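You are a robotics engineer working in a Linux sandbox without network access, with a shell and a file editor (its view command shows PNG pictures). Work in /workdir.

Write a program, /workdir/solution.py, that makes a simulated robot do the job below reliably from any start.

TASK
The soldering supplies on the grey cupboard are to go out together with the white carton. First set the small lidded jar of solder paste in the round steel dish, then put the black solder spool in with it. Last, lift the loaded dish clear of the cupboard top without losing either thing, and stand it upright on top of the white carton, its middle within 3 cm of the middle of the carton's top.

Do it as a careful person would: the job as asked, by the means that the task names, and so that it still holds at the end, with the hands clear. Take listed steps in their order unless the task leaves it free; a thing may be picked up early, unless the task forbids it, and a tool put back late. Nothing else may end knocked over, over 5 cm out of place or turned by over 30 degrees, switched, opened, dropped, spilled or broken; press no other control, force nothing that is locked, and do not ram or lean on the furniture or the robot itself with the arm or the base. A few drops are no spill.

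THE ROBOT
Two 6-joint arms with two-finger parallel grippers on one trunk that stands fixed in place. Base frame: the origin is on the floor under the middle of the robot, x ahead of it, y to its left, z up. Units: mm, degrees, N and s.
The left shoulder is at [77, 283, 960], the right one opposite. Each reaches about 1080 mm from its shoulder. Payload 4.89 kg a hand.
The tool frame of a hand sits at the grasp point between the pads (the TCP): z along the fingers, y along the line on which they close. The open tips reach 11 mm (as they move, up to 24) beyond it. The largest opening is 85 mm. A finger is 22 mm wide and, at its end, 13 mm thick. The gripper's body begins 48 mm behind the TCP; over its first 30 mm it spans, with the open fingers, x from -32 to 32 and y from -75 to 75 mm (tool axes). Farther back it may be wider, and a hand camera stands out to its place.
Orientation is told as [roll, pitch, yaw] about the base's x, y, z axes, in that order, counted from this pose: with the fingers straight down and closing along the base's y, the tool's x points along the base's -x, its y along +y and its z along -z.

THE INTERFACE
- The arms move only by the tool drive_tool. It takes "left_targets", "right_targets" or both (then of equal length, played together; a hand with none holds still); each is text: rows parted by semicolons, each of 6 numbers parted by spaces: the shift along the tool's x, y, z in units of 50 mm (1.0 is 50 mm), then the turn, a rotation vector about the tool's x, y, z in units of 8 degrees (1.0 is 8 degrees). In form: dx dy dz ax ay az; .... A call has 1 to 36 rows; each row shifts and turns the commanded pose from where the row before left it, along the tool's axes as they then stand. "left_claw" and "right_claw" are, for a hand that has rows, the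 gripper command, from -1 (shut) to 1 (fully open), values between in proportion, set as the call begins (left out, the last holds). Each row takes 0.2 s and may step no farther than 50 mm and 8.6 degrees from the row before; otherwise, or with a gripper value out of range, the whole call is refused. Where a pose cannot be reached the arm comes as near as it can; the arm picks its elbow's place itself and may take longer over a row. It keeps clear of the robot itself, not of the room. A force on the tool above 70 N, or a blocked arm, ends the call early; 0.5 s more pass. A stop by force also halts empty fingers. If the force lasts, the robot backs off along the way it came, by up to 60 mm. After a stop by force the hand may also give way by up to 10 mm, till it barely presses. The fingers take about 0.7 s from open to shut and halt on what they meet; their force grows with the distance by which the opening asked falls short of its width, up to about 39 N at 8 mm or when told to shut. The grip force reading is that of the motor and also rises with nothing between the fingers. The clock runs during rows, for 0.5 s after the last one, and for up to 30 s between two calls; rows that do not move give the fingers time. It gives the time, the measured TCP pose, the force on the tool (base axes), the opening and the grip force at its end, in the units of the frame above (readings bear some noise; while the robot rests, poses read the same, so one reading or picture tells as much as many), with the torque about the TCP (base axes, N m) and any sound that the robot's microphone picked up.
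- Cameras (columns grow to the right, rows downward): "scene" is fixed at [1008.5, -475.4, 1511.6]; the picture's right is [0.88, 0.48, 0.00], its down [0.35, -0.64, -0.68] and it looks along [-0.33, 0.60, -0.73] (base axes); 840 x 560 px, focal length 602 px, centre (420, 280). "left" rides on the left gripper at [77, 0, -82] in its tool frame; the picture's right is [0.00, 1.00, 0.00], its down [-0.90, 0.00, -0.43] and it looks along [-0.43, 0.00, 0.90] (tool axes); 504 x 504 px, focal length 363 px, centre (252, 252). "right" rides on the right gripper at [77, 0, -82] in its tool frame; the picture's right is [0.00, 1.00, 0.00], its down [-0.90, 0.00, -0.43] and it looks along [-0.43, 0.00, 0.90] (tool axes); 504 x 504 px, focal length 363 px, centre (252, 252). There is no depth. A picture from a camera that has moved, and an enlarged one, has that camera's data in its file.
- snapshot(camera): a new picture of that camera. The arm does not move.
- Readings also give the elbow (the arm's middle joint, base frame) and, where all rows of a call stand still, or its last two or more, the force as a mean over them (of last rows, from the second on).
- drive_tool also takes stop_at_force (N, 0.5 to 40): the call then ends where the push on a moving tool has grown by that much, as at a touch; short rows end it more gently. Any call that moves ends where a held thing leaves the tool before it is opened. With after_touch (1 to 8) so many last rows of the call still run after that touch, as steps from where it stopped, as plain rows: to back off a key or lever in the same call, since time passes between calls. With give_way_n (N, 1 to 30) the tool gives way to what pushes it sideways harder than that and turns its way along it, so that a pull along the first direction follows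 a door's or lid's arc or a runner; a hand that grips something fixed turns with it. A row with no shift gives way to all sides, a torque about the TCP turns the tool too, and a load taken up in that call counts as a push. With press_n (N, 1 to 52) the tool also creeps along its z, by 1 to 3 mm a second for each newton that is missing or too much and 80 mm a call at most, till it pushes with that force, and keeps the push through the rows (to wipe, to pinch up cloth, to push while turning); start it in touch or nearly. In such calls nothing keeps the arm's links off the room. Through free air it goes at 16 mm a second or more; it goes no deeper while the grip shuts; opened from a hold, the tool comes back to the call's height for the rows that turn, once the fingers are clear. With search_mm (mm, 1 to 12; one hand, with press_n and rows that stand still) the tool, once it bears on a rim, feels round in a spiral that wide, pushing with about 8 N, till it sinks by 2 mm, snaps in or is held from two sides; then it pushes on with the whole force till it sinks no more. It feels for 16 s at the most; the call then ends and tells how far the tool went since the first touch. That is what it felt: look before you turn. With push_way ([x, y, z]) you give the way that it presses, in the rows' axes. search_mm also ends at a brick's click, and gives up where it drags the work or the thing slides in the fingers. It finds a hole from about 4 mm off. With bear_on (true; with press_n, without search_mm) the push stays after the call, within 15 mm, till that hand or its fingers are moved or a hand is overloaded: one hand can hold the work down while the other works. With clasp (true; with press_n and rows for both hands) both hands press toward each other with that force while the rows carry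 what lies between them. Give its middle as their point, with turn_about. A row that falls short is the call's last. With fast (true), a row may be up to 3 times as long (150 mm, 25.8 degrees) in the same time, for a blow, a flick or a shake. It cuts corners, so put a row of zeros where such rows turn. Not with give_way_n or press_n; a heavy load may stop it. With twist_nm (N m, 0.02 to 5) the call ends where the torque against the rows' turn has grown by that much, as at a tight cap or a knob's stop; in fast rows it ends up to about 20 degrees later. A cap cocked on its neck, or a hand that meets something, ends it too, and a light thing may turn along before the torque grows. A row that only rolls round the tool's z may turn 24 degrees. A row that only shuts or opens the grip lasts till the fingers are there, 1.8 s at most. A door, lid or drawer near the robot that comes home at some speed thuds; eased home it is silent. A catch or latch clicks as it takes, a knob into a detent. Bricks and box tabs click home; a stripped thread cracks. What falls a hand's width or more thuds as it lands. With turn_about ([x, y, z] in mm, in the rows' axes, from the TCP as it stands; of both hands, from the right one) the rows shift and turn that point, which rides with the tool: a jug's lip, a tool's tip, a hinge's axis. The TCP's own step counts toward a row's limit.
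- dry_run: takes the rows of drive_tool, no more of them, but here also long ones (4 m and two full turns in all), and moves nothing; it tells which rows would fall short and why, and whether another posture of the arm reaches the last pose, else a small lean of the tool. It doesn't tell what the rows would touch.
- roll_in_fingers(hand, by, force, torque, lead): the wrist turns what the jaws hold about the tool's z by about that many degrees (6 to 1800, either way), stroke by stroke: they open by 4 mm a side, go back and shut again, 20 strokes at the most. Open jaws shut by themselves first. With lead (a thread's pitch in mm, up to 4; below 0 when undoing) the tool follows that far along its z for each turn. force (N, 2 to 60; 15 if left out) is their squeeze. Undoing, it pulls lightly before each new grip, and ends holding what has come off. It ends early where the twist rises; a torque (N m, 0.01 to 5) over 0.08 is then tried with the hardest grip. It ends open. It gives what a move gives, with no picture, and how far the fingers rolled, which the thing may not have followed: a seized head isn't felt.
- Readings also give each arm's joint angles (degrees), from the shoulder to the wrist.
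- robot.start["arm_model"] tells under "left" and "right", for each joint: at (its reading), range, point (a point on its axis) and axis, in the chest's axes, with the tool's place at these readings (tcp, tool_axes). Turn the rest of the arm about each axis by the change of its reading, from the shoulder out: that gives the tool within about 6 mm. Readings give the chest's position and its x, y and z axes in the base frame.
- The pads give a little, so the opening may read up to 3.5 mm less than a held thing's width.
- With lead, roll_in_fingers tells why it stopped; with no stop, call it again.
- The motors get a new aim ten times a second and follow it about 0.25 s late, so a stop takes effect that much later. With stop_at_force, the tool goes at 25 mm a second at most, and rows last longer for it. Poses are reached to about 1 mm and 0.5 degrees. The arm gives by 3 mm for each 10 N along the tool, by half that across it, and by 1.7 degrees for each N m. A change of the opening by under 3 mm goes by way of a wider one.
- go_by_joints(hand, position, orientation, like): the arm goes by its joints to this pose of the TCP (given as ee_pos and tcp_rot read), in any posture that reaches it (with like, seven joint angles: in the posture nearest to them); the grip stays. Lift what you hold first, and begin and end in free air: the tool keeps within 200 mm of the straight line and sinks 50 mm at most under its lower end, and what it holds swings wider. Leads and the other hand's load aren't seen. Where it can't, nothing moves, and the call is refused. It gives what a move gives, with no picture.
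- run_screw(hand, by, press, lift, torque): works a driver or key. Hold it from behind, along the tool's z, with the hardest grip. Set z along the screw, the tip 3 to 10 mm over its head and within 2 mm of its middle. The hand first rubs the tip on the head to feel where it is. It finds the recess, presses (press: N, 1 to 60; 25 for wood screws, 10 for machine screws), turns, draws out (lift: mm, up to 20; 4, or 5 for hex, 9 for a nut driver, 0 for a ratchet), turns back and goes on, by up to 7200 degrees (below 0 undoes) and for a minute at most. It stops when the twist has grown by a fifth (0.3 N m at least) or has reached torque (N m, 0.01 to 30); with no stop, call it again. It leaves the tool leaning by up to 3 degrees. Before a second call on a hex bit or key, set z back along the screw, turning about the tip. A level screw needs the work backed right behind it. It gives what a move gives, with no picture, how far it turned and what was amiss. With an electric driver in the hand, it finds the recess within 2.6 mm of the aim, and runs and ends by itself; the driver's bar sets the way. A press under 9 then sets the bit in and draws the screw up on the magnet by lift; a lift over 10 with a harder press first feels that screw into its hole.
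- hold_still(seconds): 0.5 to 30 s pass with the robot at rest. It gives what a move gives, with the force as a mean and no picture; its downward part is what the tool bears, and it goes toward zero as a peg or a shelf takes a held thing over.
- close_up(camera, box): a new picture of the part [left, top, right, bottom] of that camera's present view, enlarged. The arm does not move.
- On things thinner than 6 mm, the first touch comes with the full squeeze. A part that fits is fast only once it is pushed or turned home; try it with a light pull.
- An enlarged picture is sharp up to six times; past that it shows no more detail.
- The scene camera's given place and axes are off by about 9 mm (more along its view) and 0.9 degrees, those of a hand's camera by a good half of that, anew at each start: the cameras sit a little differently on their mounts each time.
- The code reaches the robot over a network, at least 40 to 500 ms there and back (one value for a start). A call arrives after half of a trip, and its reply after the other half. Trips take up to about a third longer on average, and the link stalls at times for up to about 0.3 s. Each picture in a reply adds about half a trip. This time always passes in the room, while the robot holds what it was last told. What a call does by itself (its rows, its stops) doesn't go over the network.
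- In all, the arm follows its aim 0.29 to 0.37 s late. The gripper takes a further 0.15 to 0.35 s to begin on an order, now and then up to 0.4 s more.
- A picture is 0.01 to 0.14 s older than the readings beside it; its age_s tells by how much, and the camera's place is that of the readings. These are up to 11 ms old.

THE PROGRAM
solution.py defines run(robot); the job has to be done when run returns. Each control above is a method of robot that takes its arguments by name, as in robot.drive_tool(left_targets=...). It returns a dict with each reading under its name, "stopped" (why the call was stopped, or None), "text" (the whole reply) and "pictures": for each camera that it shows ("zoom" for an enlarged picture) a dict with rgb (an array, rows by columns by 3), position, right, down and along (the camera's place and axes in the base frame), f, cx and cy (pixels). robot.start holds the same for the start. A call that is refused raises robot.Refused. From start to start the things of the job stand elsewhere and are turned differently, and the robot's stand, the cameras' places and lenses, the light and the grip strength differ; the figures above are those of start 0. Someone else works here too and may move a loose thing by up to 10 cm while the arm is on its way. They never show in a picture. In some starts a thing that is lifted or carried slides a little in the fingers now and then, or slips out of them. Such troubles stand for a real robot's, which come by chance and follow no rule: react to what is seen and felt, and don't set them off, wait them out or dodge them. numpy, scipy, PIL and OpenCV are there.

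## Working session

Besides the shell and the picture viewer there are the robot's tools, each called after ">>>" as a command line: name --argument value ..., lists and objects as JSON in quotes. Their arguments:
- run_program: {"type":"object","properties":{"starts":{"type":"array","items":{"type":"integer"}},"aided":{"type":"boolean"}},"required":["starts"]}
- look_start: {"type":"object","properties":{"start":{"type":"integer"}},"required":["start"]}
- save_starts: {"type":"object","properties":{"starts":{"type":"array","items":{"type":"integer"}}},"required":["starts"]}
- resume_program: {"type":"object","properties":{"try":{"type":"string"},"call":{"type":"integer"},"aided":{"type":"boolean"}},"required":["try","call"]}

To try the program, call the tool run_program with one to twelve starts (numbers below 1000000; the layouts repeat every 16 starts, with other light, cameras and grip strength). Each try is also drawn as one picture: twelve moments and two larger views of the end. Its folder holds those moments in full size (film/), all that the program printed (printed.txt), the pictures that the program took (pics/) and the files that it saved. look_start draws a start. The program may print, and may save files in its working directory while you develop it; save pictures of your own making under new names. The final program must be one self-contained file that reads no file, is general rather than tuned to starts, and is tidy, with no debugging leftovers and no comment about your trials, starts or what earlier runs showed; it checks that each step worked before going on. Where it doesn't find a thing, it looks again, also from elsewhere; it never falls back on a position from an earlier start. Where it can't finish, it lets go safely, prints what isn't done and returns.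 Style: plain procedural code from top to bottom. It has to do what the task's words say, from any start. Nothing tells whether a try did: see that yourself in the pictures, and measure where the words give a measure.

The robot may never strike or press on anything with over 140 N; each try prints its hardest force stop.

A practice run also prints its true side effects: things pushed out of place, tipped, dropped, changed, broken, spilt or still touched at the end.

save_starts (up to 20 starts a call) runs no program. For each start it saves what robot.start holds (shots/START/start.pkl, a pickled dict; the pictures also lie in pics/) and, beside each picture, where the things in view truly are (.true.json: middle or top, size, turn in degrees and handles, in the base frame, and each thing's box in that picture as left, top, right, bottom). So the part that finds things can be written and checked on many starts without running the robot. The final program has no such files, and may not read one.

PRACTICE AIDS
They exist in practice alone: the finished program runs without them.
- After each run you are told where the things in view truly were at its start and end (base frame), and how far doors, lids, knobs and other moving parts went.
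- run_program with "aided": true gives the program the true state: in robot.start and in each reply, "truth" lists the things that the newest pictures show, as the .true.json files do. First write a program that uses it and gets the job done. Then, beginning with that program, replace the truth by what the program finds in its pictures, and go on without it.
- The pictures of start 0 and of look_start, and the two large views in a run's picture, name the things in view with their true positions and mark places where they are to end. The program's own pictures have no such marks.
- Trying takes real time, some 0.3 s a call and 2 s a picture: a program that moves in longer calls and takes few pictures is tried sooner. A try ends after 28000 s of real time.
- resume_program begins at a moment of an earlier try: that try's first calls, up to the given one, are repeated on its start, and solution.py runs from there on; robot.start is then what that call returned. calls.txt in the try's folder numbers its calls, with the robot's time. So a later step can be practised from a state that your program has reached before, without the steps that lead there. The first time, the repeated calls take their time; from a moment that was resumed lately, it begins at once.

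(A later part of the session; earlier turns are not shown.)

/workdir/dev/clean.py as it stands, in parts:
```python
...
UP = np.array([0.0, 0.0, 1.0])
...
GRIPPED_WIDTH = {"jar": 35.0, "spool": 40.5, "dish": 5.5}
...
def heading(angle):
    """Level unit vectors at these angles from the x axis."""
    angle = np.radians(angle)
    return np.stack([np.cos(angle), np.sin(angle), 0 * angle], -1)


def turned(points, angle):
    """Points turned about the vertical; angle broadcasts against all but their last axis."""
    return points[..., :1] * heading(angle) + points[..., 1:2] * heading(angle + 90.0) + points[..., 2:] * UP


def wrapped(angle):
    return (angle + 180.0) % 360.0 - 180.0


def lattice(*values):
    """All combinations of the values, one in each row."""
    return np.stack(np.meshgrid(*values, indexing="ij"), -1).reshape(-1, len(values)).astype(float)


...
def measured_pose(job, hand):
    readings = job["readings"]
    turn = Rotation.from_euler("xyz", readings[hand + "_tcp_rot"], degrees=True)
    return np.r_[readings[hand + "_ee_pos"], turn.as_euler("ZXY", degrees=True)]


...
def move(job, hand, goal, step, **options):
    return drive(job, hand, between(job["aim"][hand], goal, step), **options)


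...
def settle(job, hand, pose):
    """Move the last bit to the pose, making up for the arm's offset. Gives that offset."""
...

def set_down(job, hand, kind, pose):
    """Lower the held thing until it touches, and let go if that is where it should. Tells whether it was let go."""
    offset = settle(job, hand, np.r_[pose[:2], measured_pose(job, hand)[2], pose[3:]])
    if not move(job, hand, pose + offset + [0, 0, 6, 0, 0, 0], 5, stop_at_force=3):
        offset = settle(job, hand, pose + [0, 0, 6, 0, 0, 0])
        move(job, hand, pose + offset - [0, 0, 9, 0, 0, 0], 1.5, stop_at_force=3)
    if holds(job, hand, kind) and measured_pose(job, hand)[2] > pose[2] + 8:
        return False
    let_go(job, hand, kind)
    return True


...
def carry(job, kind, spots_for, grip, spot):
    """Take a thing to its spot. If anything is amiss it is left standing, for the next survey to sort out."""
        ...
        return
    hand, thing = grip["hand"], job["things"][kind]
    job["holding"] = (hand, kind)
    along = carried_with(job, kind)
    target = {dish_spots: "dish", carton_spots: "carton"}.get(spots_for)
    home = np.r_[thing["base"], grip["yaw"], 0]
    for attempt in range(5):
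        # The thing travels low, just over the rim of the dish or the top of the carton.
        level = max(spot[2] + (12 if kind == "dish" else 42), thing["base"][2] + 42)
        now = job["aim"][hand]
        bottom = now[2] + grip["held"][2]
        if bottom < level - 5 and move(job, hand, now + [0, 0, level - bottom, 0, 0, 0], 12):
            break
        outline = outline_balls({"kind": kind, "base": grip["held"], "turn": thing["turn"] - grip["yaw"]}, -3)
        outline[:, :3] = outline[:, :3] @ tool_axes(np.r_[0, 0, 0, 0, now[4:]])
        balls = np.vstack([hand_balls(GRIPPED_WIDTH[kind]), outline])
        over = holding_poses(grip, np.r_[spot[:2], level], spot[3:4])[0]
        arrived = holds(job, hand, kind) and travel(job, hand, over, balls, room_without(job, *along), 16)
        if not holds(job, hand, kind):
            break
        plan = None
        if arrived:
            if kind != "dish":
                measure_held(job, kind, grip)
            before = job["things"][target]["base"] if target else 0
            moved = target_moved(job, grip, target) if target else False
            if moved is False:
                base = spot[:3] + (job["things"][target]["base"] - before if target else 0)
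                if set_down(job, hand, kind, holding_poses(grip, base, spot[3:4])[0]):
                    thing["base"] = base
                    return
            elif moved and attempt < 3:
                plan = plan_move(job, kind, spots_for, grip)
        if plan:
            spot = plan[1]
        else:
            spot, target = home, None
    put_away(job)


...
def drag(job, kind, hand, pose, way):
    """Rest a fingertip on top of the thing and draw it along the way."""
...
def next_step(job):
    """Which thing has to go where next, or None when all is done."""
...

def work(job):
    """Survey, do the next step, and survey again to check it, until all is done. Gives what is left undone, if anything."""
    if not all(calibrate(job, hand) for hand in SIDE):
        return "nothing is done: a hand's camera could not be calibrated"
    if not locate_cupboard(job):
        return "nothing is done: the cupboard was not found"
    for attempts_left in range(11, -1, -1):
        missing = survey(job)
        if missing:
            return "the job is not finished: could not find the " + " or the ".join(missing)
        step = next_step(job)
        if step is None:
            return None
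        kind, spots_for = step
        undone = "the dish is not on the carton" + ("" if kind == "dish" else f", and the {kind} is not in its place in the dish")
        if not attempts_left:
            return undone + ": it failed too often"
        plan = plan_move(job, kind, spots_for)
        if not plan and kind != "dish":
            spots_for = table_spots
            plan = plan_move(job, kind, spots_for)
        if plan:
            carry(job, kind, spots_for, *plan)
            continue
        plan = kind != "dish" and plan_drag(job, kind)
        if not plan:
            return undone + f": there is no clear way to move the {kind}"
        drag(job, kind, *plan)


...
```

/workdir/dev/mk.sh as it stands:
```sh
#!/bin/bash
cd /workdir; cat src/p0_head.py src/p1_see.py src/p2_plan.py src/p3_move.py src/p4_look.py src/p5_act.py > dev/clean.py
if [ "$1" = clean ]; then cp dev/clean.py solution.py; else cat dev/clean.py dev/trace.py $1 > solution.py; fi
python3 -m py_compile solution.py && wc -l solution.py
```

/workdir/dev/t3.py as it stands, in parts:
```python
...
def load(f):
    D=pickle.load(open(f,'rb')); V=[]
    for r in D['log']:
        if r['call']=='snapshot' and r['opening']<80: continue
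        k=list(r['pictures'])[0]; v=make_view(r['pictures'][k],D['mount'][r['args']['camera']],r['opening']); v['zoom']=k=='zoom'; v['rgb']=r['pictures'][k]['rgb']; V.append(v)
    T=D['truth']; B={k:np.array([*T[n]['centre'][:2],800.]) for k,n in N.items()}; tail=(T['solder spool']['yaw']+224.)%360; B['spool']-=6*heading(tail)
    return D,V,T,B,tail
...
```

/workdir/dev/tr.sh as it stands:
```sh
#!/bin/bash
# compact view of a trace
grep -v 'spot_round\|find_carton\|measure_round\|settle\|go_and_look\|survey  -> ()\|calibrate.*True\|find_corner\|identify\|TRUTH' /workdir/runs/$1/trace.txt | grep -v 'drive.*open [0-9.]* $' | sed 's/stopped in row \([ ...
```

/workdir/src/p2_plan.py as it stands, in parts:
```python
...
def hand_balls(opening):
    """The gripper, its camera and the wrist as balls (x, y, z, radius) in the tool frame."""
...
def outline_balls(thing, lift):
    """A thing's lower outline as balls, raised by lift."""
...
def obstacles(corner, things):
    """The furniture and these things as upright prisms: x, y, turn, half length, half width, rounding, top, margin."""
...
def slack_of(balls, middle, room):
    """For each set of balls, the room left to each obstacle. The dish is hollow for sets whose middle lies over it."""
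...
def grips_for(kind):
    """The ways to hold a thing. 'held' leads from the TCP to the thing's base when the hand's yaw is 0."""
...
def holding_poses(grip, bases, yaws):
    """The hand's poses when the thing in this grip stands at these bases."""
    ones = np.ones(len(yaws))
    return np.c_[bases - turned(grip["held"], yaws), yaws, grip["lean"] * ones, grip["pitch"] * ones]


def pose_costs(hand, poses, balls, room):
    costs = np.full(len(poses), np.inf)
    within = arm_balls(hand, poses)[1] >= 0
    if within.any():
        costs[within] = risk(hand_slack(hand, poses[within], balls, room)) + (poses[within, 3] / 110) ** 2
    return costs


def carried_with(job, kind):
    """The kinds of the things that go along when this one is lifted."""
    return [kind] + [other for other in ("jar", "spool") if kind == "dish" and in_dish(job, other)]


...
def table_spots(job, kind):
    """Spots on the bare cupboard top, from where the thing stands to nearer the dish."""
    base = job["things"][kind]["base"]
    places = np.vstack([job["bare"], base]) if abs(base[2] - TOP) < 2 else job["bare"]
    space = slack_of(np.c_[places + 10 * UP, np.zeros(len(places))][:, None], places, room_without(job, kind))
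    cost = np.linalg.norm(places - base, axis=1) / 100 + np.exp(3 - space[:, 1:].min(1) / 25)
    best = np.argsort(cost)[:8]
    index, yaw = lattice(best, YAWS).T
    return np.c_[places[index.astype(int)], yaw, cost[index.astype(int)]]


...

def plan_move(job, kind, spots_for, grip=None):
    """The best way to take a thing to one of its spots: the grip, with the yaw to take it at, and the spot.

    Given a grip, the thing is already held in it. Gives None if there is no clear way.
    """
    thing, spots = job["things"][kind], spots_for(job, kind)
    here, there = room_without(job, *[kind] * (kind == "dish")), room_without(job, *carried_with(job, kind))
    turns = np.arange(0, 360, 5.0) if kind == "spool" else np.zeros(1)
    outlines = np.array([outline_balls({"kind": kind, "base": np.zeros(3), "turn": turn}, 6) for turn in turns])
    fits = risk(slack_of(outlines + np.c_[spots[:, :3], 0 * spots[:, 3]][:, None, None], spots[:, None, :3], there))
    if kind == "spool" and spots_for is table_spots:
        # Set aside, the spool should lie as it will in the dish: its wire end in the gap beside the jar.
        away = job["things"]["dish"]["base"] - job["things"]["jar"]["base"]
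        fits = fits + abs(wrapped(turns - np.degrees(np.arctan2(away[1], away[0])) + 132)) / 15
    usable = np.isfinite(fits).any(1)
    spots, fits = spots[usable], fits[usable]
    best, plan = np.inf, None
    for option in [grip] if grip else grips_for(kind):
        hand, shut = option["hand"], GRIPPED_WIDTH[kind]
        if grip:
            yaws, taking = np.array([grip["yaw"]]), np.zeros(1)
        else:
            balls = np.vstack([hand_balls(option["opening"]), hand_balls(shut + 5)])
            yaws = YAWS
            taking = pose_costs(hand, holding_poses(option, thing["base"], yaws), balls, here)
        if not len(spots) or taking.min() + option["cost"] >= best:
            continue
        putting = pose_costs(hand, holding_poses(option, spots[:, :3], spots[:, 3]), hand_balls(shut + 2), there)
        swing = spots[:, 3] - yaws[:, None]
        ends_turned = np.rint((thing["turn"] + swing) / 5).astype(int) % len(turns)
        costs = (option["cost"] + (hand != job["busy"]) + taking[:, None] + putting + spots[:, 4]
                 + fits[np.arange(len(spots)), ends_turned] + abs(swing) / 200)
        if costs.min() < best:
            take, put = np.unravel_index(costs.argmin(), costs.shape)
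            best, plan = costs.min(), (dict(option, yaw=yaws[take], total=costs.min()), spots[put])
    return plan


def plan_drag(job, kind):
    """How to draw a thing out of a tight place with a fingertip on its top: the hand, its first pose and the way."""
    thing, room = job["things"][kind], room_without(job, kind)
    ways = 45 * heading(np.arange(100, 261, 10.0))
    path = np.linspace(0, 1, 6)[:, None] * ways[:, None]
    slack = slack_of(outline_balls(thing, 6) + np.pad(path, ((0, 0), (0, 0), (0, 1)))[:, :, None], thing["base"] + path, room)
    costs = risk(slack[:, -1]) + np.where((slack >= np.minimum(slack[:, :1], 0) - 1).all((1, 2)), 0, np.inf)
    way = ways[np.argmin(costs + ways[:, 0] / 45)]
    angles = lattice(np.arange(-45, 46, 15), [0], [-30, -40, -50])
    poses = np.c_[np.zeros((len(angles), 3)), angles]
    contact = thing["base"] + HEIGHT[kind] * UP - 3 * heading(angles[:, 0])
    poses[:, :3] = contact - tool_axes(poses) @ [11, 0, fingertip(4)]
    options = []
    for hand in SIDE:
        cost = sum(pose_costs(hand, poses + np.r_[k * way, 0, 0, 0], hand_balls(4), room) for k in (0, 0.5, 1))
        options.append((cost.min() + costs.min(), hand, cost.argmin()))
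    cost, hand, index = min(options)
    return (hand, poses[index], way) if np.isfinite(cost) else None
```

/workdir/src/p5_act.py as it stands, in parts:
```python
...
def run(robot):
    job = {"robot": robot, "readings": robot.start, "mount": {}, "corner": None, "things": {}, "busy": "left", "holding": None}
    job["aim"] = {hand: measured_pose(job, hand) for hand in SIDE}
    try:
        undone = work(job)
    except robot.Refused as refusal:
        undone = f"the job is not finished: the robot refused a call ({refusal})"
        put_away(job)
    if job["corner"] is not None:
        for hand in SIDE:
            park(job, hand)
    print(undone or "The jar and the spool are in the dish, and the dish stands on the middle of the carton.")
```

```bash
cd /workdir; cat > dev/ed.py <<'E'
def sub(f,a,b):
    f='/workdir/'+f; s=open(f).read(); assert s.count(a)==1,(f,a,s.count(a)); open(f,'w').write(s.replace(a,b))
E
python3 - <<'E'
exec(open('dev/ed.py').read())
sub('src/p2_plan.py','''def plan_move(job, kind, spots_for, grip=None):
    """The best way to take a thing to one of its spots: the grip, with the yaw to take it at, and the spot.

    Given a grip, the thing is already held in it. Gives None if there is no clear way.
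    """
    thing, spots = job["things"][kind], spots_for(job, kind)
''','''def entry_over(job, kind, bases):
    """From where a thing is lowered to these bases. The spool comes down along the dish's wall, wide of the jar's lid."""
    out = (bases - job["things"]["dish"]["base"]) * [1, 1, 0]
    outward = (22 / np.linalg.norm(out, axis=-1, keepdims=True).clip(1, 22) - 1) * out
    return bases + (12 if kind == "dish" else 42) * UP + (kind == "spool") * outward


def plan_move(job, kind, spots_for, grip=None):
    """The best way to take a thing to one of its spots: its cost, the grip with the yaw to take it at, and the spot.

    Given a grip, the thing is already held in it. The cost is infinite if there is no clear way.
    """
    thing, spots = job["things"][kind], spots_for(job, kind)
''')
sub('src/p2_plan.py','''    best, plan = np.inf, None
    for option in [grip] if grip else grips_for(kind):''','''    best = (np.inf, None, None)
    caught = kind == "spool" and not grip and slack_of(outline_balls(thing, 6), thing["base"], obstacles(job["corner"], [])).min() < -3
    if caught or not len(spots):
        return best
    for option in [grip] if grip else grips_for(kind):''')
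sub('src/p2_plan.py','''        if not len(spots) or taking.min() + option["cost"] >= best:
            continue
        putting = pose_costs(hand, holding_poses(option, spots[:, :3], spots[:, 3]), hand_balls(shut + 2), there)
''','''        if taking.min() + option["cost"] >= best[0]:
            continue
        putting = np.maximum(*(pose_costs(hand, holding_poses(option, bases, spots[:, 3]), hand_balls(shut + 2), there)
                               for bases in (spots[:, :3], entry_over(job, kind, spots[:, :3]))))
''')
sub('src/p2_plan.py','''        if costs.min() < best:
            take, put = np.unravel_index(costs.argmin(), costs.shape)
            best, plan = costs.min(), (dict(option, yaw=yaws[take], total=costs.min()), spots[put])
    return plan
''','''        if costs.min() < best[0]:
            take, put = np.unravel_index(costs.argmin(), costs.shape)
            best = (costs.min(), dict(option, yaw=yaws[take]), spots[put])
    return best
''')
sub('src/p5_act.py','''def set_down(job, hand, kind, pose):
    """Lower the held thing until it touches, and let go if that is where it should. Tells whether it was let go."""
    offset = settle(job, hand, np.r_[pose[:2], measured_pose(job, hand)[2], pose[3:]])
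''','''def set_down(job, kind, grip, base, yaw):
    """Lower the held thing until it touches, and let go if that is where it should. Tells whether it was let go."""
    hand = grip["hand"]
    pose, entry = holding_poses(grip, np.array([base, entry_over(job, kind, base)]), np.full(2, yaw))
    offset = settle(job, hand, entry)
''')
sub('src/p5_act.py','''        level = max(spot[2] + (12 if kind == "dish" else 42), thing["base"][2] + 42)
        now = job["aim"][hand]
        bottom = now[2] + grip["held"][2]
        if bottom < level - 5 and move(job, hand, now + [0, 0, level - bottom, 0, 0, 0], 12):
            break
''','''        entry = entry_over(job, kind, spot[:3])
        entry[2] = max(entry[2], home[2] + 42)
        now = job["aim"][hand]
        rise = entry[2] - now[2] - grip["held"][2]
        if rise > 5 and move(job, hand, now + [0, 0, rise, 0, 0, 0], 12):
            break
''')
sub('src/p5_act.py','''holding_poses(grip, np.r_[spot[:2], level], spot[3:4])[0]''','''holding_poses(grip, entry, spot[3:4])[0]''')
sub('src/p5_act.py','''set_down(job, hand, kind, holding_poses(grip, base, spot[3:4])[0]):''','''set_down(job, kind, grip, base, spot[3]):''')
sub('src/p5_act.py','''        plan = None
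        if arrived:''','''        new_spot = None
        if arrived:''')
sub('src/p5_act.py','''                plan = plan_move(job, kind, spots_for, grip)
        if plan:
            spot = plan[1]
        else:
            spot, target = home, None
''','''                new_spot = plan_move(job, kind, spots_for, grip)[2]
        spot, target = (home, None) if new_spot is None else (new_spot, target)
''')
sub('src/p5_act.py','''        plan = plan_move(job, kind, spots_for)
        if not plan and kind != "dish":
            spots_for = table_spots
            plan = plan_move(job, kind, spots_for)
        if plan:
            carry(job, kind, spots_for, *plan)
            continue
        plan = kind != "dish" and plan_drag(job, kind)
        if not plan:
            return undone + f": there is no clear way to move the {kind}"
        drag(job, kind, *plan)
''','''        plan = choose_plan(job, kind, spots_for)
        if plan is None:
            return undone + f": there is no clear way to move the {kind}"
        plan[0](job, kind, *plan[1:])
''')
sub('src/p5_act.py','''def work(job):''','''def choose_plan(job, kind, spots_for):
    """Carry the thing straight to its place if that is easy; else set it aside or draw it out first."""
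    cost, grip, spot = plan_move(job, kind, spots_for)
    plans = [(cost, carry, spots_for, grip, spot)]
    if kind != "dish" and cost > 10:
        cost, grip, spot = plan_move(job, kind, table_spots)
        plans.append((cost + 3, carry, table_spots, grip, spot))
        cost, hand, pose, way = plan_drag(job, kind)
        plans.append((cost + 15, drag, hand, pose, way))
    best = min(plans, key=lambda plan: plan[0])
    return best[1:] if np.isfinite(best[0]) else None


def work(job):''')
sub('src/p2_plan.py','''    return (hand, poses[index], way) if np.isfinite(cost) else None''','''    return cost, hand, poses[index], way''')
sub('src/p2_plan.py','''with a fingertip on its top: the hand, its first pose and the way."""''','''with a fingertip on its top: the cost, the hand, its first pose and the way."""''')
E
cat > dev/t6.py <<'E'
import json,time,sys
exec(open('dev/clean.py').read())
np.set_printoptions(precision=1,suppress=True,linewidth=200)
def world(s):
    T={}
    for c in ['scene','left','right']:
        for t in json.load(open(f'shots/{s}/pics/000_{c}.true.json'))['things']: T[t['name']]=t
    th={}
    for k,n in {'jar':'solder paste jar','spool':'solder spool','dish':'steel dish','carton':'sealed carton of phone screens'}.items():
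        th[k]={'kind':k,'base':np.array([*T[n]['centre'][:2],800.]),'turn':float(T[n]['yaw']) if k=='carton' else 0.}
    th['spool']['turn']=(T['solder spool']['yaw']+224.)%360; th['spool']['base']-=6*heading(th['spool']['turn'])
    c=th['jar']['base']*[1,1,0]-[187,-270,0]
    bare=c+lattice(np.arange(50,200,16),np.arange(-480,-225,16),[800])
    return {'things':th,'corner':c,'busy':'left','bare':bare}
COSTS=[]
for _n in ('plan_move','plan_drag'):
    def _w(f):
        def g(*a):
            r=f(*a); COSTS.append(r[0]); return r
        return g
    globals()[_n]=_w(globals()[_n])
def sim(job,verbose=True):
    out=[]
    for i in range(8):
        step=next_step(job)
        if step is None: return True,out
        kind,sf=step; t=time.process_time(); COSTS.clear(); plan=choose_plan(job,kind,sf); cs='c'+'/'.join('%.1f'%c for c in COSTS)
        th=job['things'][kind]
        if plan is None: out.append('STUCK '+kind); return False,out
        if plan[0] is carry:
            sf,g,sp=plan[1:]; d=sp[:3]-job['things']['dish']['base']
            out.append('%s>%s %s p%d y%d>%d o%d%s %s %.0fs'%(kind,sf.__name__[:4],g['hand'][0],g['pitch'],g['yaw'],sp[3],g['opening']-GRIPPED_WIDTH[kind],' l%d'%g['lean'] if kind=='dish' else ' r%.0f'%np.hypot(*d[:2]),cs,time.process_time()-t))
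            for k in carried_with(job,kind)[1:]: job['things'][k]['base']=sp[:3]+turned(job['things'][k]['base']-th['base'],sp[3]-g['yaw'])
            th['base']=sp[:3].copy(); th['turn']+=sp[3]-g['yaw']; job['busy']=g['hand']
        else:
            out.append('drag %s %s %s %s'%(kind,plan[2][3:],plan[3][:2],cs)); th['base']=th['base']+plan[3]
    return False,out
def one(s):
    ok,out=sim(world(s)); return '%d %s %s'%(s,ok,' | '.join(out))
if __name__=='__main__':
    from multiprocessing import Pool
    for l in Pool(4).imap(one,range(16)): print(l,flush=True)
E
nproc; dev/mk.sh; OMP_NUM_THREADS=1 OPENBLAS_NUM_THREADS=1 python3 dev/t6.py
```

```text
2
1069 solution.py
0 True jar>dish l p-10 y0>-10 o13 r24 c3.4 3s | spool>dish l p0 y-20>10 o13 r18 c5.0 3s | dish>cart l p-10 y10>10 o13 l-8 c3.3 1s
1 True jar>dish l p-10 y0>-10 o13 r24 c3.4 3s | spool>dish l p-10 y60>0 o13 r16 c5.6 4s | dish>cart l p-10 y0>20 o13 l-8 c2.8 1s
2 True jar>dish l p-10 y0>-10 o13 r24 c3.4 3s | spool>dish l p0 y-120>-40 o13 r18 c7.2 4s | dish>cart l p-10 y-30>0 o13 l-8 c2.9 1s
3 True jar>dish l p-10 y0>-10 o13 r24 c3.4 3s | drag spool [ 15.   0. -40.] [-45.   0.] cinf/inf/0.8 | spool>dish l p0 y60>10 o13 r18 c6.2 2s | dish>cart l p-10 y10>10 o13 l-8 c3.3 2s
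4 True jar>dish l p-10 y0>-10 o13 r24 c3.4 3s | spool>dish l p0 y-120>-30 o13 r16 c7.2 4s | dish>cart l p0 y-20>30 o13 l-8 c3.5 1s
5 True jar>dish l p-10 y0>-10 o13 r24 c3.4 3s | spool>dish l p0 y140>-10 o13 r17 c7.2 4s | dish>cart l p-10 y0>0 o13 l-8 c1.8 1s
6 True jar>dish l p-10 y-10>-10 o13 r24 c4.1 2s | spool>dish l p-20 y0>0 o13 r18 c5.3 4s | dish>cart l p-10 y0>20 o13 l-8 c2.7 1s
7 True jar>dish l p-10 y0>-10 o13 r24 c3.4 3s | spool>dish l p0 y0>0 o13 r18 c4.8 3s | dish>cart l p-10 y0>20 o13 l-8 c2.7 1s
8 True jar>dish l p-10 y0>-10 o13 r24 c3.4 3s | spool>tabl l p-20 y-30>-150 o13 r131 cinf/10.5/0.6 5s | spool>dish l p0 y-20>10 o13 r18 c4.8 3s | dish>cart l p-10 y10>10 o13 l-8 c3.3 1s
9 False jar>dish l p-10 y0>-10 o13 r24 c3.6 3s | spool>tabl l p-40 y60>110 o13 r347 cinf/11.0/0.9 7s | spool>tabl l p-40 y20>60 o13 r347 c17.0/8.4/0.9 6s | spool>tabl l p-40 y30>30 o13 r347 c15.1/6.2/0.9 5s | spool>tabl l p-40 y30>30 o13 r347 c15.1/6.2/0.9 6s | spool>tabl l p-40 y30>30 o13 r347 c15.1/6.2/0.9 6s | spool>tabl l p-40 y30>30 o13 r347 c15.1/6.2/0.9 6s | spool>tabl l p-40 y30>30 o13 r347 c15.1/6.2/0.9 6s
10 True jar>dish l p-10 y0>-10 o13 r24 c3.6 3s | spool>tabl l p-10 y30>140 o13 r156 cinf/8.1/0.6 6s | spool>dish l p0 y-10>0 o13 r18 c5.2 3s | dish>cart l p-10 y0>0 o13 l-8 c2.3 2s
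11 True jar>dish l p-10 y0>-10 o13 r24 c3.4 7s | drag spool [  0.   0. -50.] [-45.   0.] cinf/inf/1.3 | spool>dish l p-10 y-20>-30 o13 r18 c7.5 4s | dish>cart l p0 y-30>-30 o7 l-8 c4.0 2s
12 True jar>dish l p-10 y0>-10 o13 r24 c3.5 3s | spool>dish r p-20 y50>0 o13 r18 c7.2 3s | dish>cart r p-10 y0>0 o13 l-8 c2.3 1s
13 True jar>dish l p-20 y-10>-10 o13 r24 c3.9 1s | drag spool [-15.   0. -40.] [-42.3  15.4] cinf/inf/0.7 | spool>tabl l p-20 y10>-50 o13 r131 cinf/12.0/0.6 5s | spool>tabl l p-10 y-40>-120 o13 r155 cinf/6.9/0.5 6s | spool>dish l p-20 y60>-40 o13 r18 c7.4 3s | dish>cart l p-20 y-30>0 o13 l-8 c3.7 1s
14 True jar>dish l p-10 y0>-10 o13 r24 c3.4 3s | spool>tabl l p-30 y30>30 o13 r115 cinf/8.4/0.8 5s | spool>dish l p-10 y0>10 o13 r18 c4.9 2s | dish>cart l p-10 y10>10 o13 l-8 c3.5 1s
15 True jar>dish l p-10 y0>-10 o13 r24 c3.4 4s | spool>dish l p0 y-70>10 o13 r18 c5.5 4s | dish>cart l p-10 y10>10 o13 l-8 c3.3 2s
```

```bash
cd /workdir; python3 - <<'E'
exec(open('dev/ed.py').read())
sub('src/p2_plan.py','''    """Spots on the bare cupboard top, from where the thing stands to nearer the dish."""''','''    """Spots on the cupboard top that have room around them and are near the dish."""''')
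sub('src/p2_plan.py','''    cost = np.linalg.norm(places - base, axis=1) / 100 + np.exp(3 - space[:, 1:].min(1) / 25)
''','''    way = np.linalg.norm(places - base, axis=1) + 2 * np.linalg.norm(places - job["things"]["dish"]["base"], axis=1)
    cost = (way - way.min()) / 150 + np.exp(3 - space[:, 1:].min(1) / 25)
''')
sub('src/p2_plan.py','''        fits = fits + abs(wrapped(turns - np.degrees(np.arctan2(away[1], away[0])) + 132)) / 15
''','''        fits = fits + abs(abs(wrapped(turns - np.degrees(np.arctan2(away[1], away[0])))) - 132) / 15
''')
sub('src/p5_act.py','''    if kind != "dish" and cost > 10:
''','''    if kind != "dish" and cost > 10 + 3 * job["detours"]:
        job["detours"] += 1
''')
sub('src/p5_act.py','''"busy": "left", "holding": None}''','''"busy": "left", "holding": None,
           "detours": 0}''')
sub('dev/t6.py',"""'busy':'left',""","""'busy':'left','detours':0,""")
sub('dev/t6.py',"Pool(4).imap(one,range(16))","Pool(2).imap(one,[int(a) for a in sys.argv[1:]] or range(16))")
E
dev/mk.sh; OMP_NUM_THREADS=1 OPENBLAS_NUM_THREADS=1 python3 dev/t6.py 8 9 10 13 14
```

```text
1072 solution.py
8 True jar>dish l p-10 y0>-10 o13 r24 c3.4 3s | spool>tabl l p-20 y-30>130 o13 r131 cinf/9.5/0.6 4s | spool>dish l p-10 y-50>-40 o13 r18 c5.8 3s | dish>cart l p0 y-30>0 o13 l-8 c2.5 1s
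9 True jar>dish l p-10 y0>-10 o13 r24 c3.6 3s | spool>tabl l p-40 y80>70 o13 r153 cinf/7.3/0.9 6s | spool>dish l p-10 y-40>-30 o13 r16 c5.8 4s | dish>cart l p-10 y-20>0 o13 l-8 c3.3 1s
10 True jar>dish l p-10 y0>-10 o13 r24 c3.6 2s | spool>tabl l p-20 y30>50 o13 r156 cinf/6.0/0.6 4s | spool>dish l p-10 y-40>-30 o13 r16 c6.0 3s | dish>cart l p-10 y-30>0 o7 l-8 c3.9 1s
13 True jar>dish l p-20 y-10>-10 o13 r24 c3.9 2s | drag spool [-15.   0. -40.] [-42.3  15.4] cinf/inf/0.7 | spool>tabl l p-20 y0>70 o13 r155 cinf/10.8/0.6 5s | spool>tabl l p0 y30>80 o13 r155 cinf/5.1/0.5 8s | spool>dish l p-20 y-20>-20 o13 r15 c9.6 3s | dish>cart l p-20 y-30>0 o7 l-8 c7.0 1s
14 True jar>dish l p-10 y0>-10 o13 r24 c3.4 2s | spool>tabl l p-30 y30>30 o13 r115 cinf/7.8/0.8 4s | spool>dish l p-10 y0>10 o13 r18 c4.9 2s | dish>cart l p-10 y10>10 o13 l-8 c3.5 1s
```

```bash
cd /workdir; python3 - <<'E'
exec(open('dev/ed.py').read())
sub('src/p2_plan.py','''        fits = fits + abs(abs(wrapped(turns - np.degrees(np.arctan2(away[1], away[0])))) - 132) / 15
''','''        fits = fits + abs(wrapped(turns - np.degrees(np.arctan2(away[1], away[0])) + 132)) / 15
''')
E
dev/mk.sh; cat > dev/t8.py <<'E'
exec(open('dev/t6.py').read().split("if __name__")[0])
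job=world(13); T=job['things']; print(job['corner'],{k:(v['base'],v['turn']) for k,v in T.items()})
c,g,sp=plan_move(job,'jar',dish_spots); T['jar']['base']=sp[:3]
c,h,p,way=plan_drag(job,'spool'); T['spool']['base']+=way
c,g,sp=plan_move(job,'spool',table_spots); print(c,g,sp); T['spool']['base']=sp[:3]
for t in range(0,360,30):
    T['spool']['turn']=t; c,g,sp=plan_move(job,'spool',dish_spots); print(t,round(c,1),g and (g['hand'],g['pitch'],g['yaw'],sp[3]))
E
python3 dev/t8.py
```

```text
1072 solution.py
[783. 370.   0.] {'jar': (array([970., 100., 800.]), 0.0), 'spool': (array([998. ,  26.6, 800. ]), 4.0), 'dish': (array([899., -25., 800.]), 0.0), 'carton': (array([ 857., -202.,  800.]), 100.0)}
12.906328864395979 {'hand': 'left', 'lean': 0, 'pitch': -20, 'held': array([ -0.7,   0. , -32.1]), 'opening': 53.5, 'cost': 0.7266666666666666, 'yaw': np.float64(10.0)} [945.   98.  800.  -50.    2.3]
0 inf None
30 inf None
60 inf None
90 inf None
120 6.4 ('left', -20, np.float64(-40.0), np.float64(-30.0))
150 6.3 ('left', -20, np.float64(-10.0), np.float64(-30.0))
180 6.5 ('left', -20, np.float64(20.0), np.float64(-30.0))
210 7.3 ('left', -20, np.float64(-20.0), np.float64(-20.0))
240 7.4 ('left', -20, np.float64(10.0), np.float64(-20.0))
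270 7.9 ('left', -20, np.float64(40.0), np.float64(-20.0))
300 inf None
330 inf None
```

>>> run_program --starts '[56,57,59,61]' --aided true

```text
start 56: the program ran to its end; ended at 514 s after 316 calls; force stops 0; side effects: none; picture: runs/013_start56/film.png
truly, at the start (base frame, mm): solder paste jar middle [920.0, 200.0, 814.0], turned -90.0 degrees; steel dish middle [850.0, 100.0, 818.0], turned -90.0 degrees; solder spool middle [946.0, 121.0, 815.0], turned 91.0 degrees; sealed carton of phone screens middle [815.0, -94.0, 830.0], turned -72.0 degrees
truly, at the end (base frame, mm): solder paste jar middle [822.0, 108.0, 818.0], turned -116.0 degrees; steel dish middle [845.0, 101.0, 818.0], turned -96.0 degrees; solder spool middle [944.0, 128.0, 815.0], turned 89.0 degrees; sealed carton of phone screens middle [815.0, -94.0, 830.0], turned -72.0 degrees
truly, parts that move: buzzers drawer slides from 0 (shut) to 113 (open) mm: 0 at the start, 0 to 0 on the way, 0 at the end; shields drawer slides from 0 (shut) to 113 (open) mm: -0 at the start, -0 to -0 on the way, -0 at the end; speakers drawer slides from 0 (shut) to 113 (open) mm: -0 at the start, -0 to -0 on the way, -0 at the end; flex strips drawer slides from 0 (shut) to 113 (open) mm: 0 at the start, 0 to 0 on the way, 0 at the end; sockets drawer slides from 0 (shut) to 113 (open) mm: -0 at the start, -0 to -0 on the way, -0 at the end; antennas drawer slides from 0 (shut) to 113 (open) mm: -0 at the start, -0 to -0 on the way, -0 at the end; picks drawer slides from 0 (shut) to 113 (open) mm: 0 at the start, 0 to 0 on the way, 0 at the end; sim trays drawer slides from 0 (shut) to 113 (open) mm: 0 at the start, 0 to 0 on the way, 0 at the end
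the dish is not on the carton, and the spool is not in its place in the dish: it failed too often

start 57: the program ran to its end; ended at 542 s after 316 calls; force stops 0; side effects: none; picture: runs/013_start57/film.png
truly, at the start (base frame, mm): solder paste jar middle [920.0, 150.0, 814.0], turned -90.0 degrees; steel dish middle [836.0, 36.0, 818.0], turned 10.0 degrees; solder spool middle [773.0, 382.0, 815.0], turned -93.0 degrees; sealed carton of phone screens middle [830.0, -140.0, 830.0], turned -90.0 degrees; new battery middle [850.0, 350.0, 802.0], turned -84.0 degrees; flat battery middle [850.0, 260.0, 802.0], turned -94.0 degrees
truly, at the end (base frame, mm): solder paste jar middle [812.0, 40.0, 818.0], turned -110.0 degrees; steel dish middle [836.0, 36.0, 818.0], turned 10.0 degrees; solder spool middle [773.0, 382.0, 815.0], turned -93.0 degrees; sealed carton of phone screens middle [830.0, -140.0, 830.0], turned -90.0 degrees
truly, parts that move: buzzers drawer slides from 0 (shut) to 113 (open) mm: 0 at the start, 0 to 0 on the way, 0 at the end; shields drawer slides from 0 (shut) to 113 (open) mm: -0 at the start, -0 to -0 on the way, -0 at the end; speakers drawer slides from 0 (shut) to 113 (open) mm: -0 at the start, -0 to -0 on the way, -0 at the end; flex strips drawer slides from 0 (shut) to 113 (open) mm: 0 at the start, 0 to 0 on the way, 0 at the end; sockets drawer slides from 0 (shut) to 113 (open) mm: -0 at the start, -0 to -0 on the way, -0 at the end; antennas drawer slides from 0 (shut) to 113 (open) mm: -0 at the start, -0 to -0 on the way, -0 at the end; picks drawer slides from 0 (shut) to 113 (open) mm: 0 at the start, 0 to 0 on the way, 0 at the end; sim trays drawer slides from 0 (shut)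 to 113 (open) mm: 0 at the start, 0 to 0 on the way, 0 at the end
the dish is not on the carton, and the spool is not in its place in the dish: it failed too often

start 59: the program ran to its end; ended at 167 s after 108 calls; force stops 0; side effects: none; picture: runs/013_start59/film.png
truly, at the start (base frame, mm): solder paste jar middle [620.0, 150.0, 814.0], turned -90.0 degrees; steel dish middle [512.0, 41.0, 818.0], turned 91.0 degrees; solder spool middle [673.0, 209.0, 815.0], turned -90.0 degrees; sealed carton of phone screens middle [500.0, -150.0, 830.0], turned 91.0 degrees; buzzers drawer middle [769.0, 77.0, 1026.0], slid to 0.0 (shut 0.0, open 113.0); flat battery middle [550.0, 260.0, 802.0], turned -94.0 degrees; shields drawer middle [769.0, 77.0, 974.0], slid to -0.0 (shut 0.0, open 113.0); new battery middle [550.0, 350.0, 802.0], turned -84.0 degrees; battery charger middle [690.0, -60.0, 813.0], turned -90.0 degrees; battery charger plug middle [843.0, -120.0, 930.0], turned -90.0 degrees; earphone socket middle [765.0, 62.0, 915.0], turned 22.0 degrees; phone speaker middle [738.0, 165.0, 1019.0], turned -80.0 degrees; sockets drawer middle [769.0, 77.0, 922.0], slid to -0.0 (shut 0.0, open 113.0); lid middle [620.0, 150.0, 825.0], turned -90.0 degrees; charging port board middle [738.0, 255.0, 966.0], turned -90.0 degrees; blue keypad phone middle [530.0, -310.0, 806.0], turned -90.0 degrees
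truly, at the end (base frame, mm): solder paste jar middle [488.0, 45.0, 818.0], turned -100.0 degrees; steel dish middle [512.0, 41.0, 818.0], turned 91.0 degrees; solder spool middle [638.0, 208.0, 815.0], turned -88.0 degrees; sealed carton of phone screens middle [500.0, -150.0, 830.0], turned 91.0 degrees; blue keypad phone middle [530.0, -310.0, 806.0], turned -90.0 degrees; flat battery middle [550.0, 260.0, 802.0], turned -94.0 degrees; lid middle [488.0, 45.0, 829.0], turned -100.0 degrees; new battery middle [550.0, 350.0, 802.0], turned -84.0 degrees; phone speaker middle [738.0, 165.0, 1019.0], turned -80.0 degrees; charging port board middle [738.0, 255.0, 966.0], turned -90.0 degrees; sim trays drawer middle [769.0, 255.0, 1026.0], slid to 0.0 (shut 0.0, open 113.0); speakers drawer middle [769.0, 166.0, 1026.0], slid to -0.0 (shut 0.0, open 113.0); ports drawer middle [769.0, 255.0, 974.0], slid to 0.0 (shut 0.0, open 113.0); screws drawer middle [769.0, 344.0, 1026.0], slid to 0.0 (shut 0.0, open 113.0); flex strips drawer middle [769.0, 166.0, 974.0], slid to 0.0 (shut 0.0, open 113.0)
truly, parts that move: buzzers drawer slides from 0 (shut) to 113 (open) mm: 0 at the start, 0 to 0 on the way, 0 at the end; shields drawer slides from 0 (shut) to 113 (open) mm: -0 at the start, -0 to -0 on the way, -0 at the end; sockets drawer slides from 0 (shut) to 113 (open) mm: -0 at the start, -0 to -0 on the way, -0 at the end; speakers drawer slides from 0 (shut) to 113 (open) mm: -0 at the start, -0 to -0 on the way, -0 at the end; sim trays drawer slides from 0 (shut) to 113 (open) mm: 0 at the start, 0 to 0 on the way, 0 at the end; ports drawer slides from 0 (shut) to 113 (open) mm: 0 at the start, 0 to 0 on the way, 0 at the end; screws drawer slides from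 0 (shut) to 113 (open) mm: 0 at the start, 0 to 0 on the way, 0 at the end; flex strips drawer slides from 0 (shut) to 113 (open) mm: 0 at the start, 0 to 0 on the way, 0 at the end
the job is not finished: could not find the dish

start 61: the program ran to its end; ended at 262 s after 179 calls; force stops 0; side effects: none; picture: runs/013_start61/film.png
truly, at the start (base frame, mm): solder paste jar middle [970.0, 100.0, 814.0], turned -90.0 degrees; steel dish middle [899.0, -25.0, 818.0], turned -91.0 degrees; solder spool middle [1004.0, 27.0, 815.0], turned 140.0 degrees; sealed carton of phone screens middle [857.0, -202.0, 830.0], turned 100.0 degrees; new battery middle [900.0, 300.0, 802.0], turned -84.0 degrees; blue keypad phone middle [880.0, -360.0, 806.0], turned -90.0 degrees; flat battery middle [900.0, 210.0, 802.0], turned -94.0 degrees
truly, at the end (base frame, mm): solder paste jar middle [836.0, -210.0, 878.0], turned -59.0 degrees; steel dish middle [858.0, -201.0, 878.0], turned -60.0 degrees; solder spool middle [869.0, -201.0, 879.0], turned -71.0 degrees; sealed carton of phone screens middle [857.0, -202.0, 830.0], turned 100.0 degrees
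truly, parts that move: buzzers drawer slides from 0 (shut) to 113 (open) mm: 0 at the start, 0 to 0 on the way, 0 at the end; shields drawer slides from 0 (shut) to 113 (open) mm: -0 at the start, -0 to -0 on the way, -0 at the end; speakers drawer slides from 0 (shut) to 113 (open) mm: -0 at the start, -0 to -0 on the way, -0 at the end; flex strips drawer slides from 0 (shut) to 113 (open) mm: 0 at the start, 0 to 0 on the way, 0 at the end; sockets drawer slides from 0 (shut) to 113 (open) mm: -0 at the start, -0 to -0 on the way, -0 at the end; antennas drawer slides from 0 (shut) to 113 (open) mm: -0 at the start, -0 to -0 on the way, -0 at the end; picks drawer slides from 0 (shut) to 113 (open) mm: 0 at the start, 0 to 0 on the way, 0 at the end; sim trays drawer slides from 0 (shut) to 113 (open) mm: 0 at the start, 0 to 0 on the way, 0 at the end
The jar and the spool are in the dish, and the dish stands on the middle of the carton.
```

```bash
cd /workdir; dev/tr.sh 013_start56 | head -70
```

```text
 18.9 plan_move jar dish_spots -> (3.46 {left 0 -10 [-4.1 0.0 -34.4] 48.00 0.41 10.00} [825.6 104.4 803.9 -10.0 0.0]) (3s)
 29.3 still_there jar -> [0.3 0.3 -0.0] 
 37.0 take_hold jar -> True 
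 41.5 still_there dish -> [0.5 -0.0 0.0] 
 41.5 target_moved dish -> False 
 47.2    drive left [829.3, 104.0, 837.9] [0.0, -10.0, -10.0] F [-0.9, 0.3, 1.0] open 34.4 touch 7
 53.0 set_down {left 0 -10 [-3.4 0.1 -34.3] 48.00 0.41 10.00} [826.1 104.4 804.0] -> True 
 58.3 plan_move spool dish_spots -> (inf None None) 
 58.3 plan_move spool table_spots -> (9.84 {left 0 -20 [5.1 0.0 -32.1] 53.50 0.36 -30.00} [841.0 230.0 800.0 -140.0 2.2]) (3s)
 58.3 plan_drag spool -> (0.63 left [936.6 126.4 848.1 0.0 0.0 -30.0] [-34.5 28.9 0.0]) 
 70.4 still_there spool -> [0.3 -0.6 -0.1] 
 82.0 take_hold spool -> True 
 83.7 route left [938.6 129.4 874.1 -30.0 0.0 -20.0] None [844.9 233.3 874.1 -140.0 0.0 -20.0]
 95.5    drive left [936.3, 129.5, 831.2] [0.1, -20.0, -30.1] F [-0.8, 0.6, 0.3] open 40.5 touch 8
101.1 set_down {left 0 -20 [6.5 0.0 -31.7] 53.50 0.36 -30.00} [942.3 125.9 799.8] -> True 
106.2 plan_move spool dish_spots -> (inf None None) 
106.2 plan_move spool table_spots -> (9.51 {left 0 -20 [5.1 0.0 -32.1] 53.50 0.36 -30.00} [825.0 230.0 800.0 -140.0 2.3]) (3s)
106.2 plan_drag spool -> (0.64 left [934.9 127.0 848.1 0.0 0.0 -30.0] [-34.5 28.9 0.0]) 
117.9 still_there spool -> [0.7 0.1 -0.1] 
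126.6 take_hold spool -> True 
128.3 route left [936.3 130.3 874.1 -30.0 0.0 -20.0] None [828.9 233.3 874.1 -140.0 0.0 -20.0]
136.0    drive left [937.8, 129.3, 831.1] [-0.2, -20.2, -29.8] F [1.2, -0.1, 0.4] open 40.5 touch 8
141.7 set_down {left 0 -20 [5.1 0.0 -32.1] 53.50 0.36 -30.00} [941.0 127.1 799.8] -> True 
146.8 plan_move spool dish_spots -> (inf None None) 
146.8 plan_move spool table_spots -> (9.60 {left 0 -20 [5.1 0.0 -32.1] 53.50 0.36 -30.00} [825.0 230.0 800.0 -140.0 2.3]) (4s)
146.8 plan_drag spool -> (0.63 left [936.2 127.3 848.1 0.0 0.0 -30.0] [-34.5 28.9 0.0]) 
159.5 still_there spool -> [0.6 -0.7 -0.1] 
171.1 take_hold spool -> True 
172.8 route left [936.8 129.3 874.1 -30.0 0.0 -20.0] None [828.9 233.3 874.1 -140.0 0.0 -20.0]
182.9    drive left [937.1, 130.5, 832.4] [0.3, -20.0, -30.2] F [-0.5, -0.3, -0.3] open 40.4 touch 8
188.9 set_down {left 0 -20 [6.4 0.1 -33.0] 53.50 0.36 -30.00} [942.2 126.6 799.8] -> True 
194.0 plan_move spool dish_spots -> (inf None None) 
194.0 plan_move spool table_spots -> (9.66 {left 0 -20 [5.1 0.0 -32.1] 53.50 0.36 -30.00} [825.0 230.0 800.0 -140.0 2.3]) (4s)
194.0 plan_drag spool -> (0.63 left [935.8 128.4 848.1 0.0 0.0 -30.0] [-34.5 28.9 0.0]) 
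207.4 still_there spool -> [0.8 -0.6 -0.2] 
218.8 take_hold spool -> True 
220.5 route left [936.7 130.7 874.1 -30.0 0.0 -20.0] None [828.9 233.3 874.1 -140.0 0.0 -20.0]
231.4    drive left [937.6, 130.8, 831.8] [-0.3, -20.0, -29.7] F [-0.4, -0.2, 0.4] open 40.7 touch 8
237.4 set_down {left 0 -20 [6.0 -0.0 -32.3] 53.50 0.36 -30.00} [942.0 127.8 799.8] -> True 
242.3 plan_move spool dish_spots -> (inf None None) 
242.3 plan_move spool table_spots -> (9.61 {left 0 -20 [5.1 0.0 -32.1] 53.50 0.36 -30.00} [825.0 230.0 800.0 -140.0 2.3]) (4s)
242.3 plan_drag spool -> (0.62 left [935.6 129.5 848.1 0.0 0.0 -30.0] [-34.5 28.9 0.0]) 
255.7 still_there spool -> [0.6 -0.5 -0.1] 
265.1 take_hold spool -> True 
266.7 route left [936.7 131.4 874.1 -30.0 0.0 -20.0] None [828.9 233.3 874.1 -140.0 0.0 -20.0]
278.7    drive left [935.5, 132.4, 831.9] [0.1, -20.0, -30.3] F [0.1, -0.3, 0.2] open 40.6 touch 8
284.4 set_down {left 0 -20 [6.7 0.0 -32.6] 53.50 0.36 -30.00} [941.6 128.9 799.8] -> True 
289.7 plan_move spool dish_spots -> (inf None None) 
289.7 plan_move spool table_spots -> (9.61 {left 0 -20 [5.1 0.0 -32.1] 53.50 0.36 -30.00} [825.0 230.0 800.0 -140.0 2.3]) (4s)
289.7 plan_drag spool -> (0.62 left [933.8 130.7 848.1 0.0 0.0 -30.0] [-34.5 28.9 0.0]) 
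302.5 still_there spool -> [0.6 -0.5 -0.1] 
311.1 take_hold spool -> True 
312.8 route left [935.1 133.2 874.1 -30.0 0.0 -20.0] None [828.9 233.3 874.1 -140.0 0.0 -20.0]
318.4    drive left [936.3, 132.8, 831.8] [0.1, -20.0, -29.7] F [0.5, -0.2, 0.4] open 40.4 touch 8
324.1 set_down {left 0 -20 [5.1 0.0 -32.1] 53.50 0.36 -30.00} [939.8 130.2 799.8] -> True 
329.1 plan_move spool dish_spots -> (inf None None) (2s)
329.1 plan_move spool table_spots -> (9.66 {left 0 -20 [5.1 0.0 -32.1] 53.50 0.36 -30.00} [825.0 230.0 800.0 -140.0 2.3]) (4s)
329.1 plan_drag spool -> (0.61 left [935.2 130.4 848.1 0.0 0.0 -30.0] [-34.5 28.9 0.0]) 
342.5 still_there spool -> [0.3 -0.3 -0.1] 
351.4 take_hold spool -> True 
353.1 route left [936.1 132.8 874.1 -30.0 0.0 -20.0] None [828.9 233.3 874.1 -140.0 0.0 -20.0]
365.2    drive left [936.6, 132.2, 832.6] [-0.3, -20.1, -30.0] F [-0.7, -0.5, 0.4] open 40.4 touch 7
371.3 set_down {left 0 -20 [5.1 0.0 -32.1] 53.50 0.36 -30.00} [940.9 130.0 799.8] -> True 
376.5 plan_move spool dish_spots -> (inf None None) 
376.5 plan_move spool table_spots -> (10.04 {left 0 -20 [5.1 0.0 -32.1] 53.50 0.36 -30.00} [825.0 230.0 800.0 -140.0 2.3]) (4s)
376.5 plan_drag spool -> (0.62 left [935.4 129.9 848.1 0.0 0.0 -30.0] [-34.5 28.9 0.0]) 
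389.4 still_there spool -> [0.3 -0.3 -0.2] 
397.8 take_hold spool -> True 
399.5 route left [937.6 132.2 874.1 -30.0 0.0 -20.0] None [828.9 233.3 874.1 -140.0 0.0 -20.0]
408.2    drive left [935.4, 133.5, 832.2] [0.3, -19.8, -30.1] F [0.4, 0.4, -1.2] open 40.1 touch 7
```

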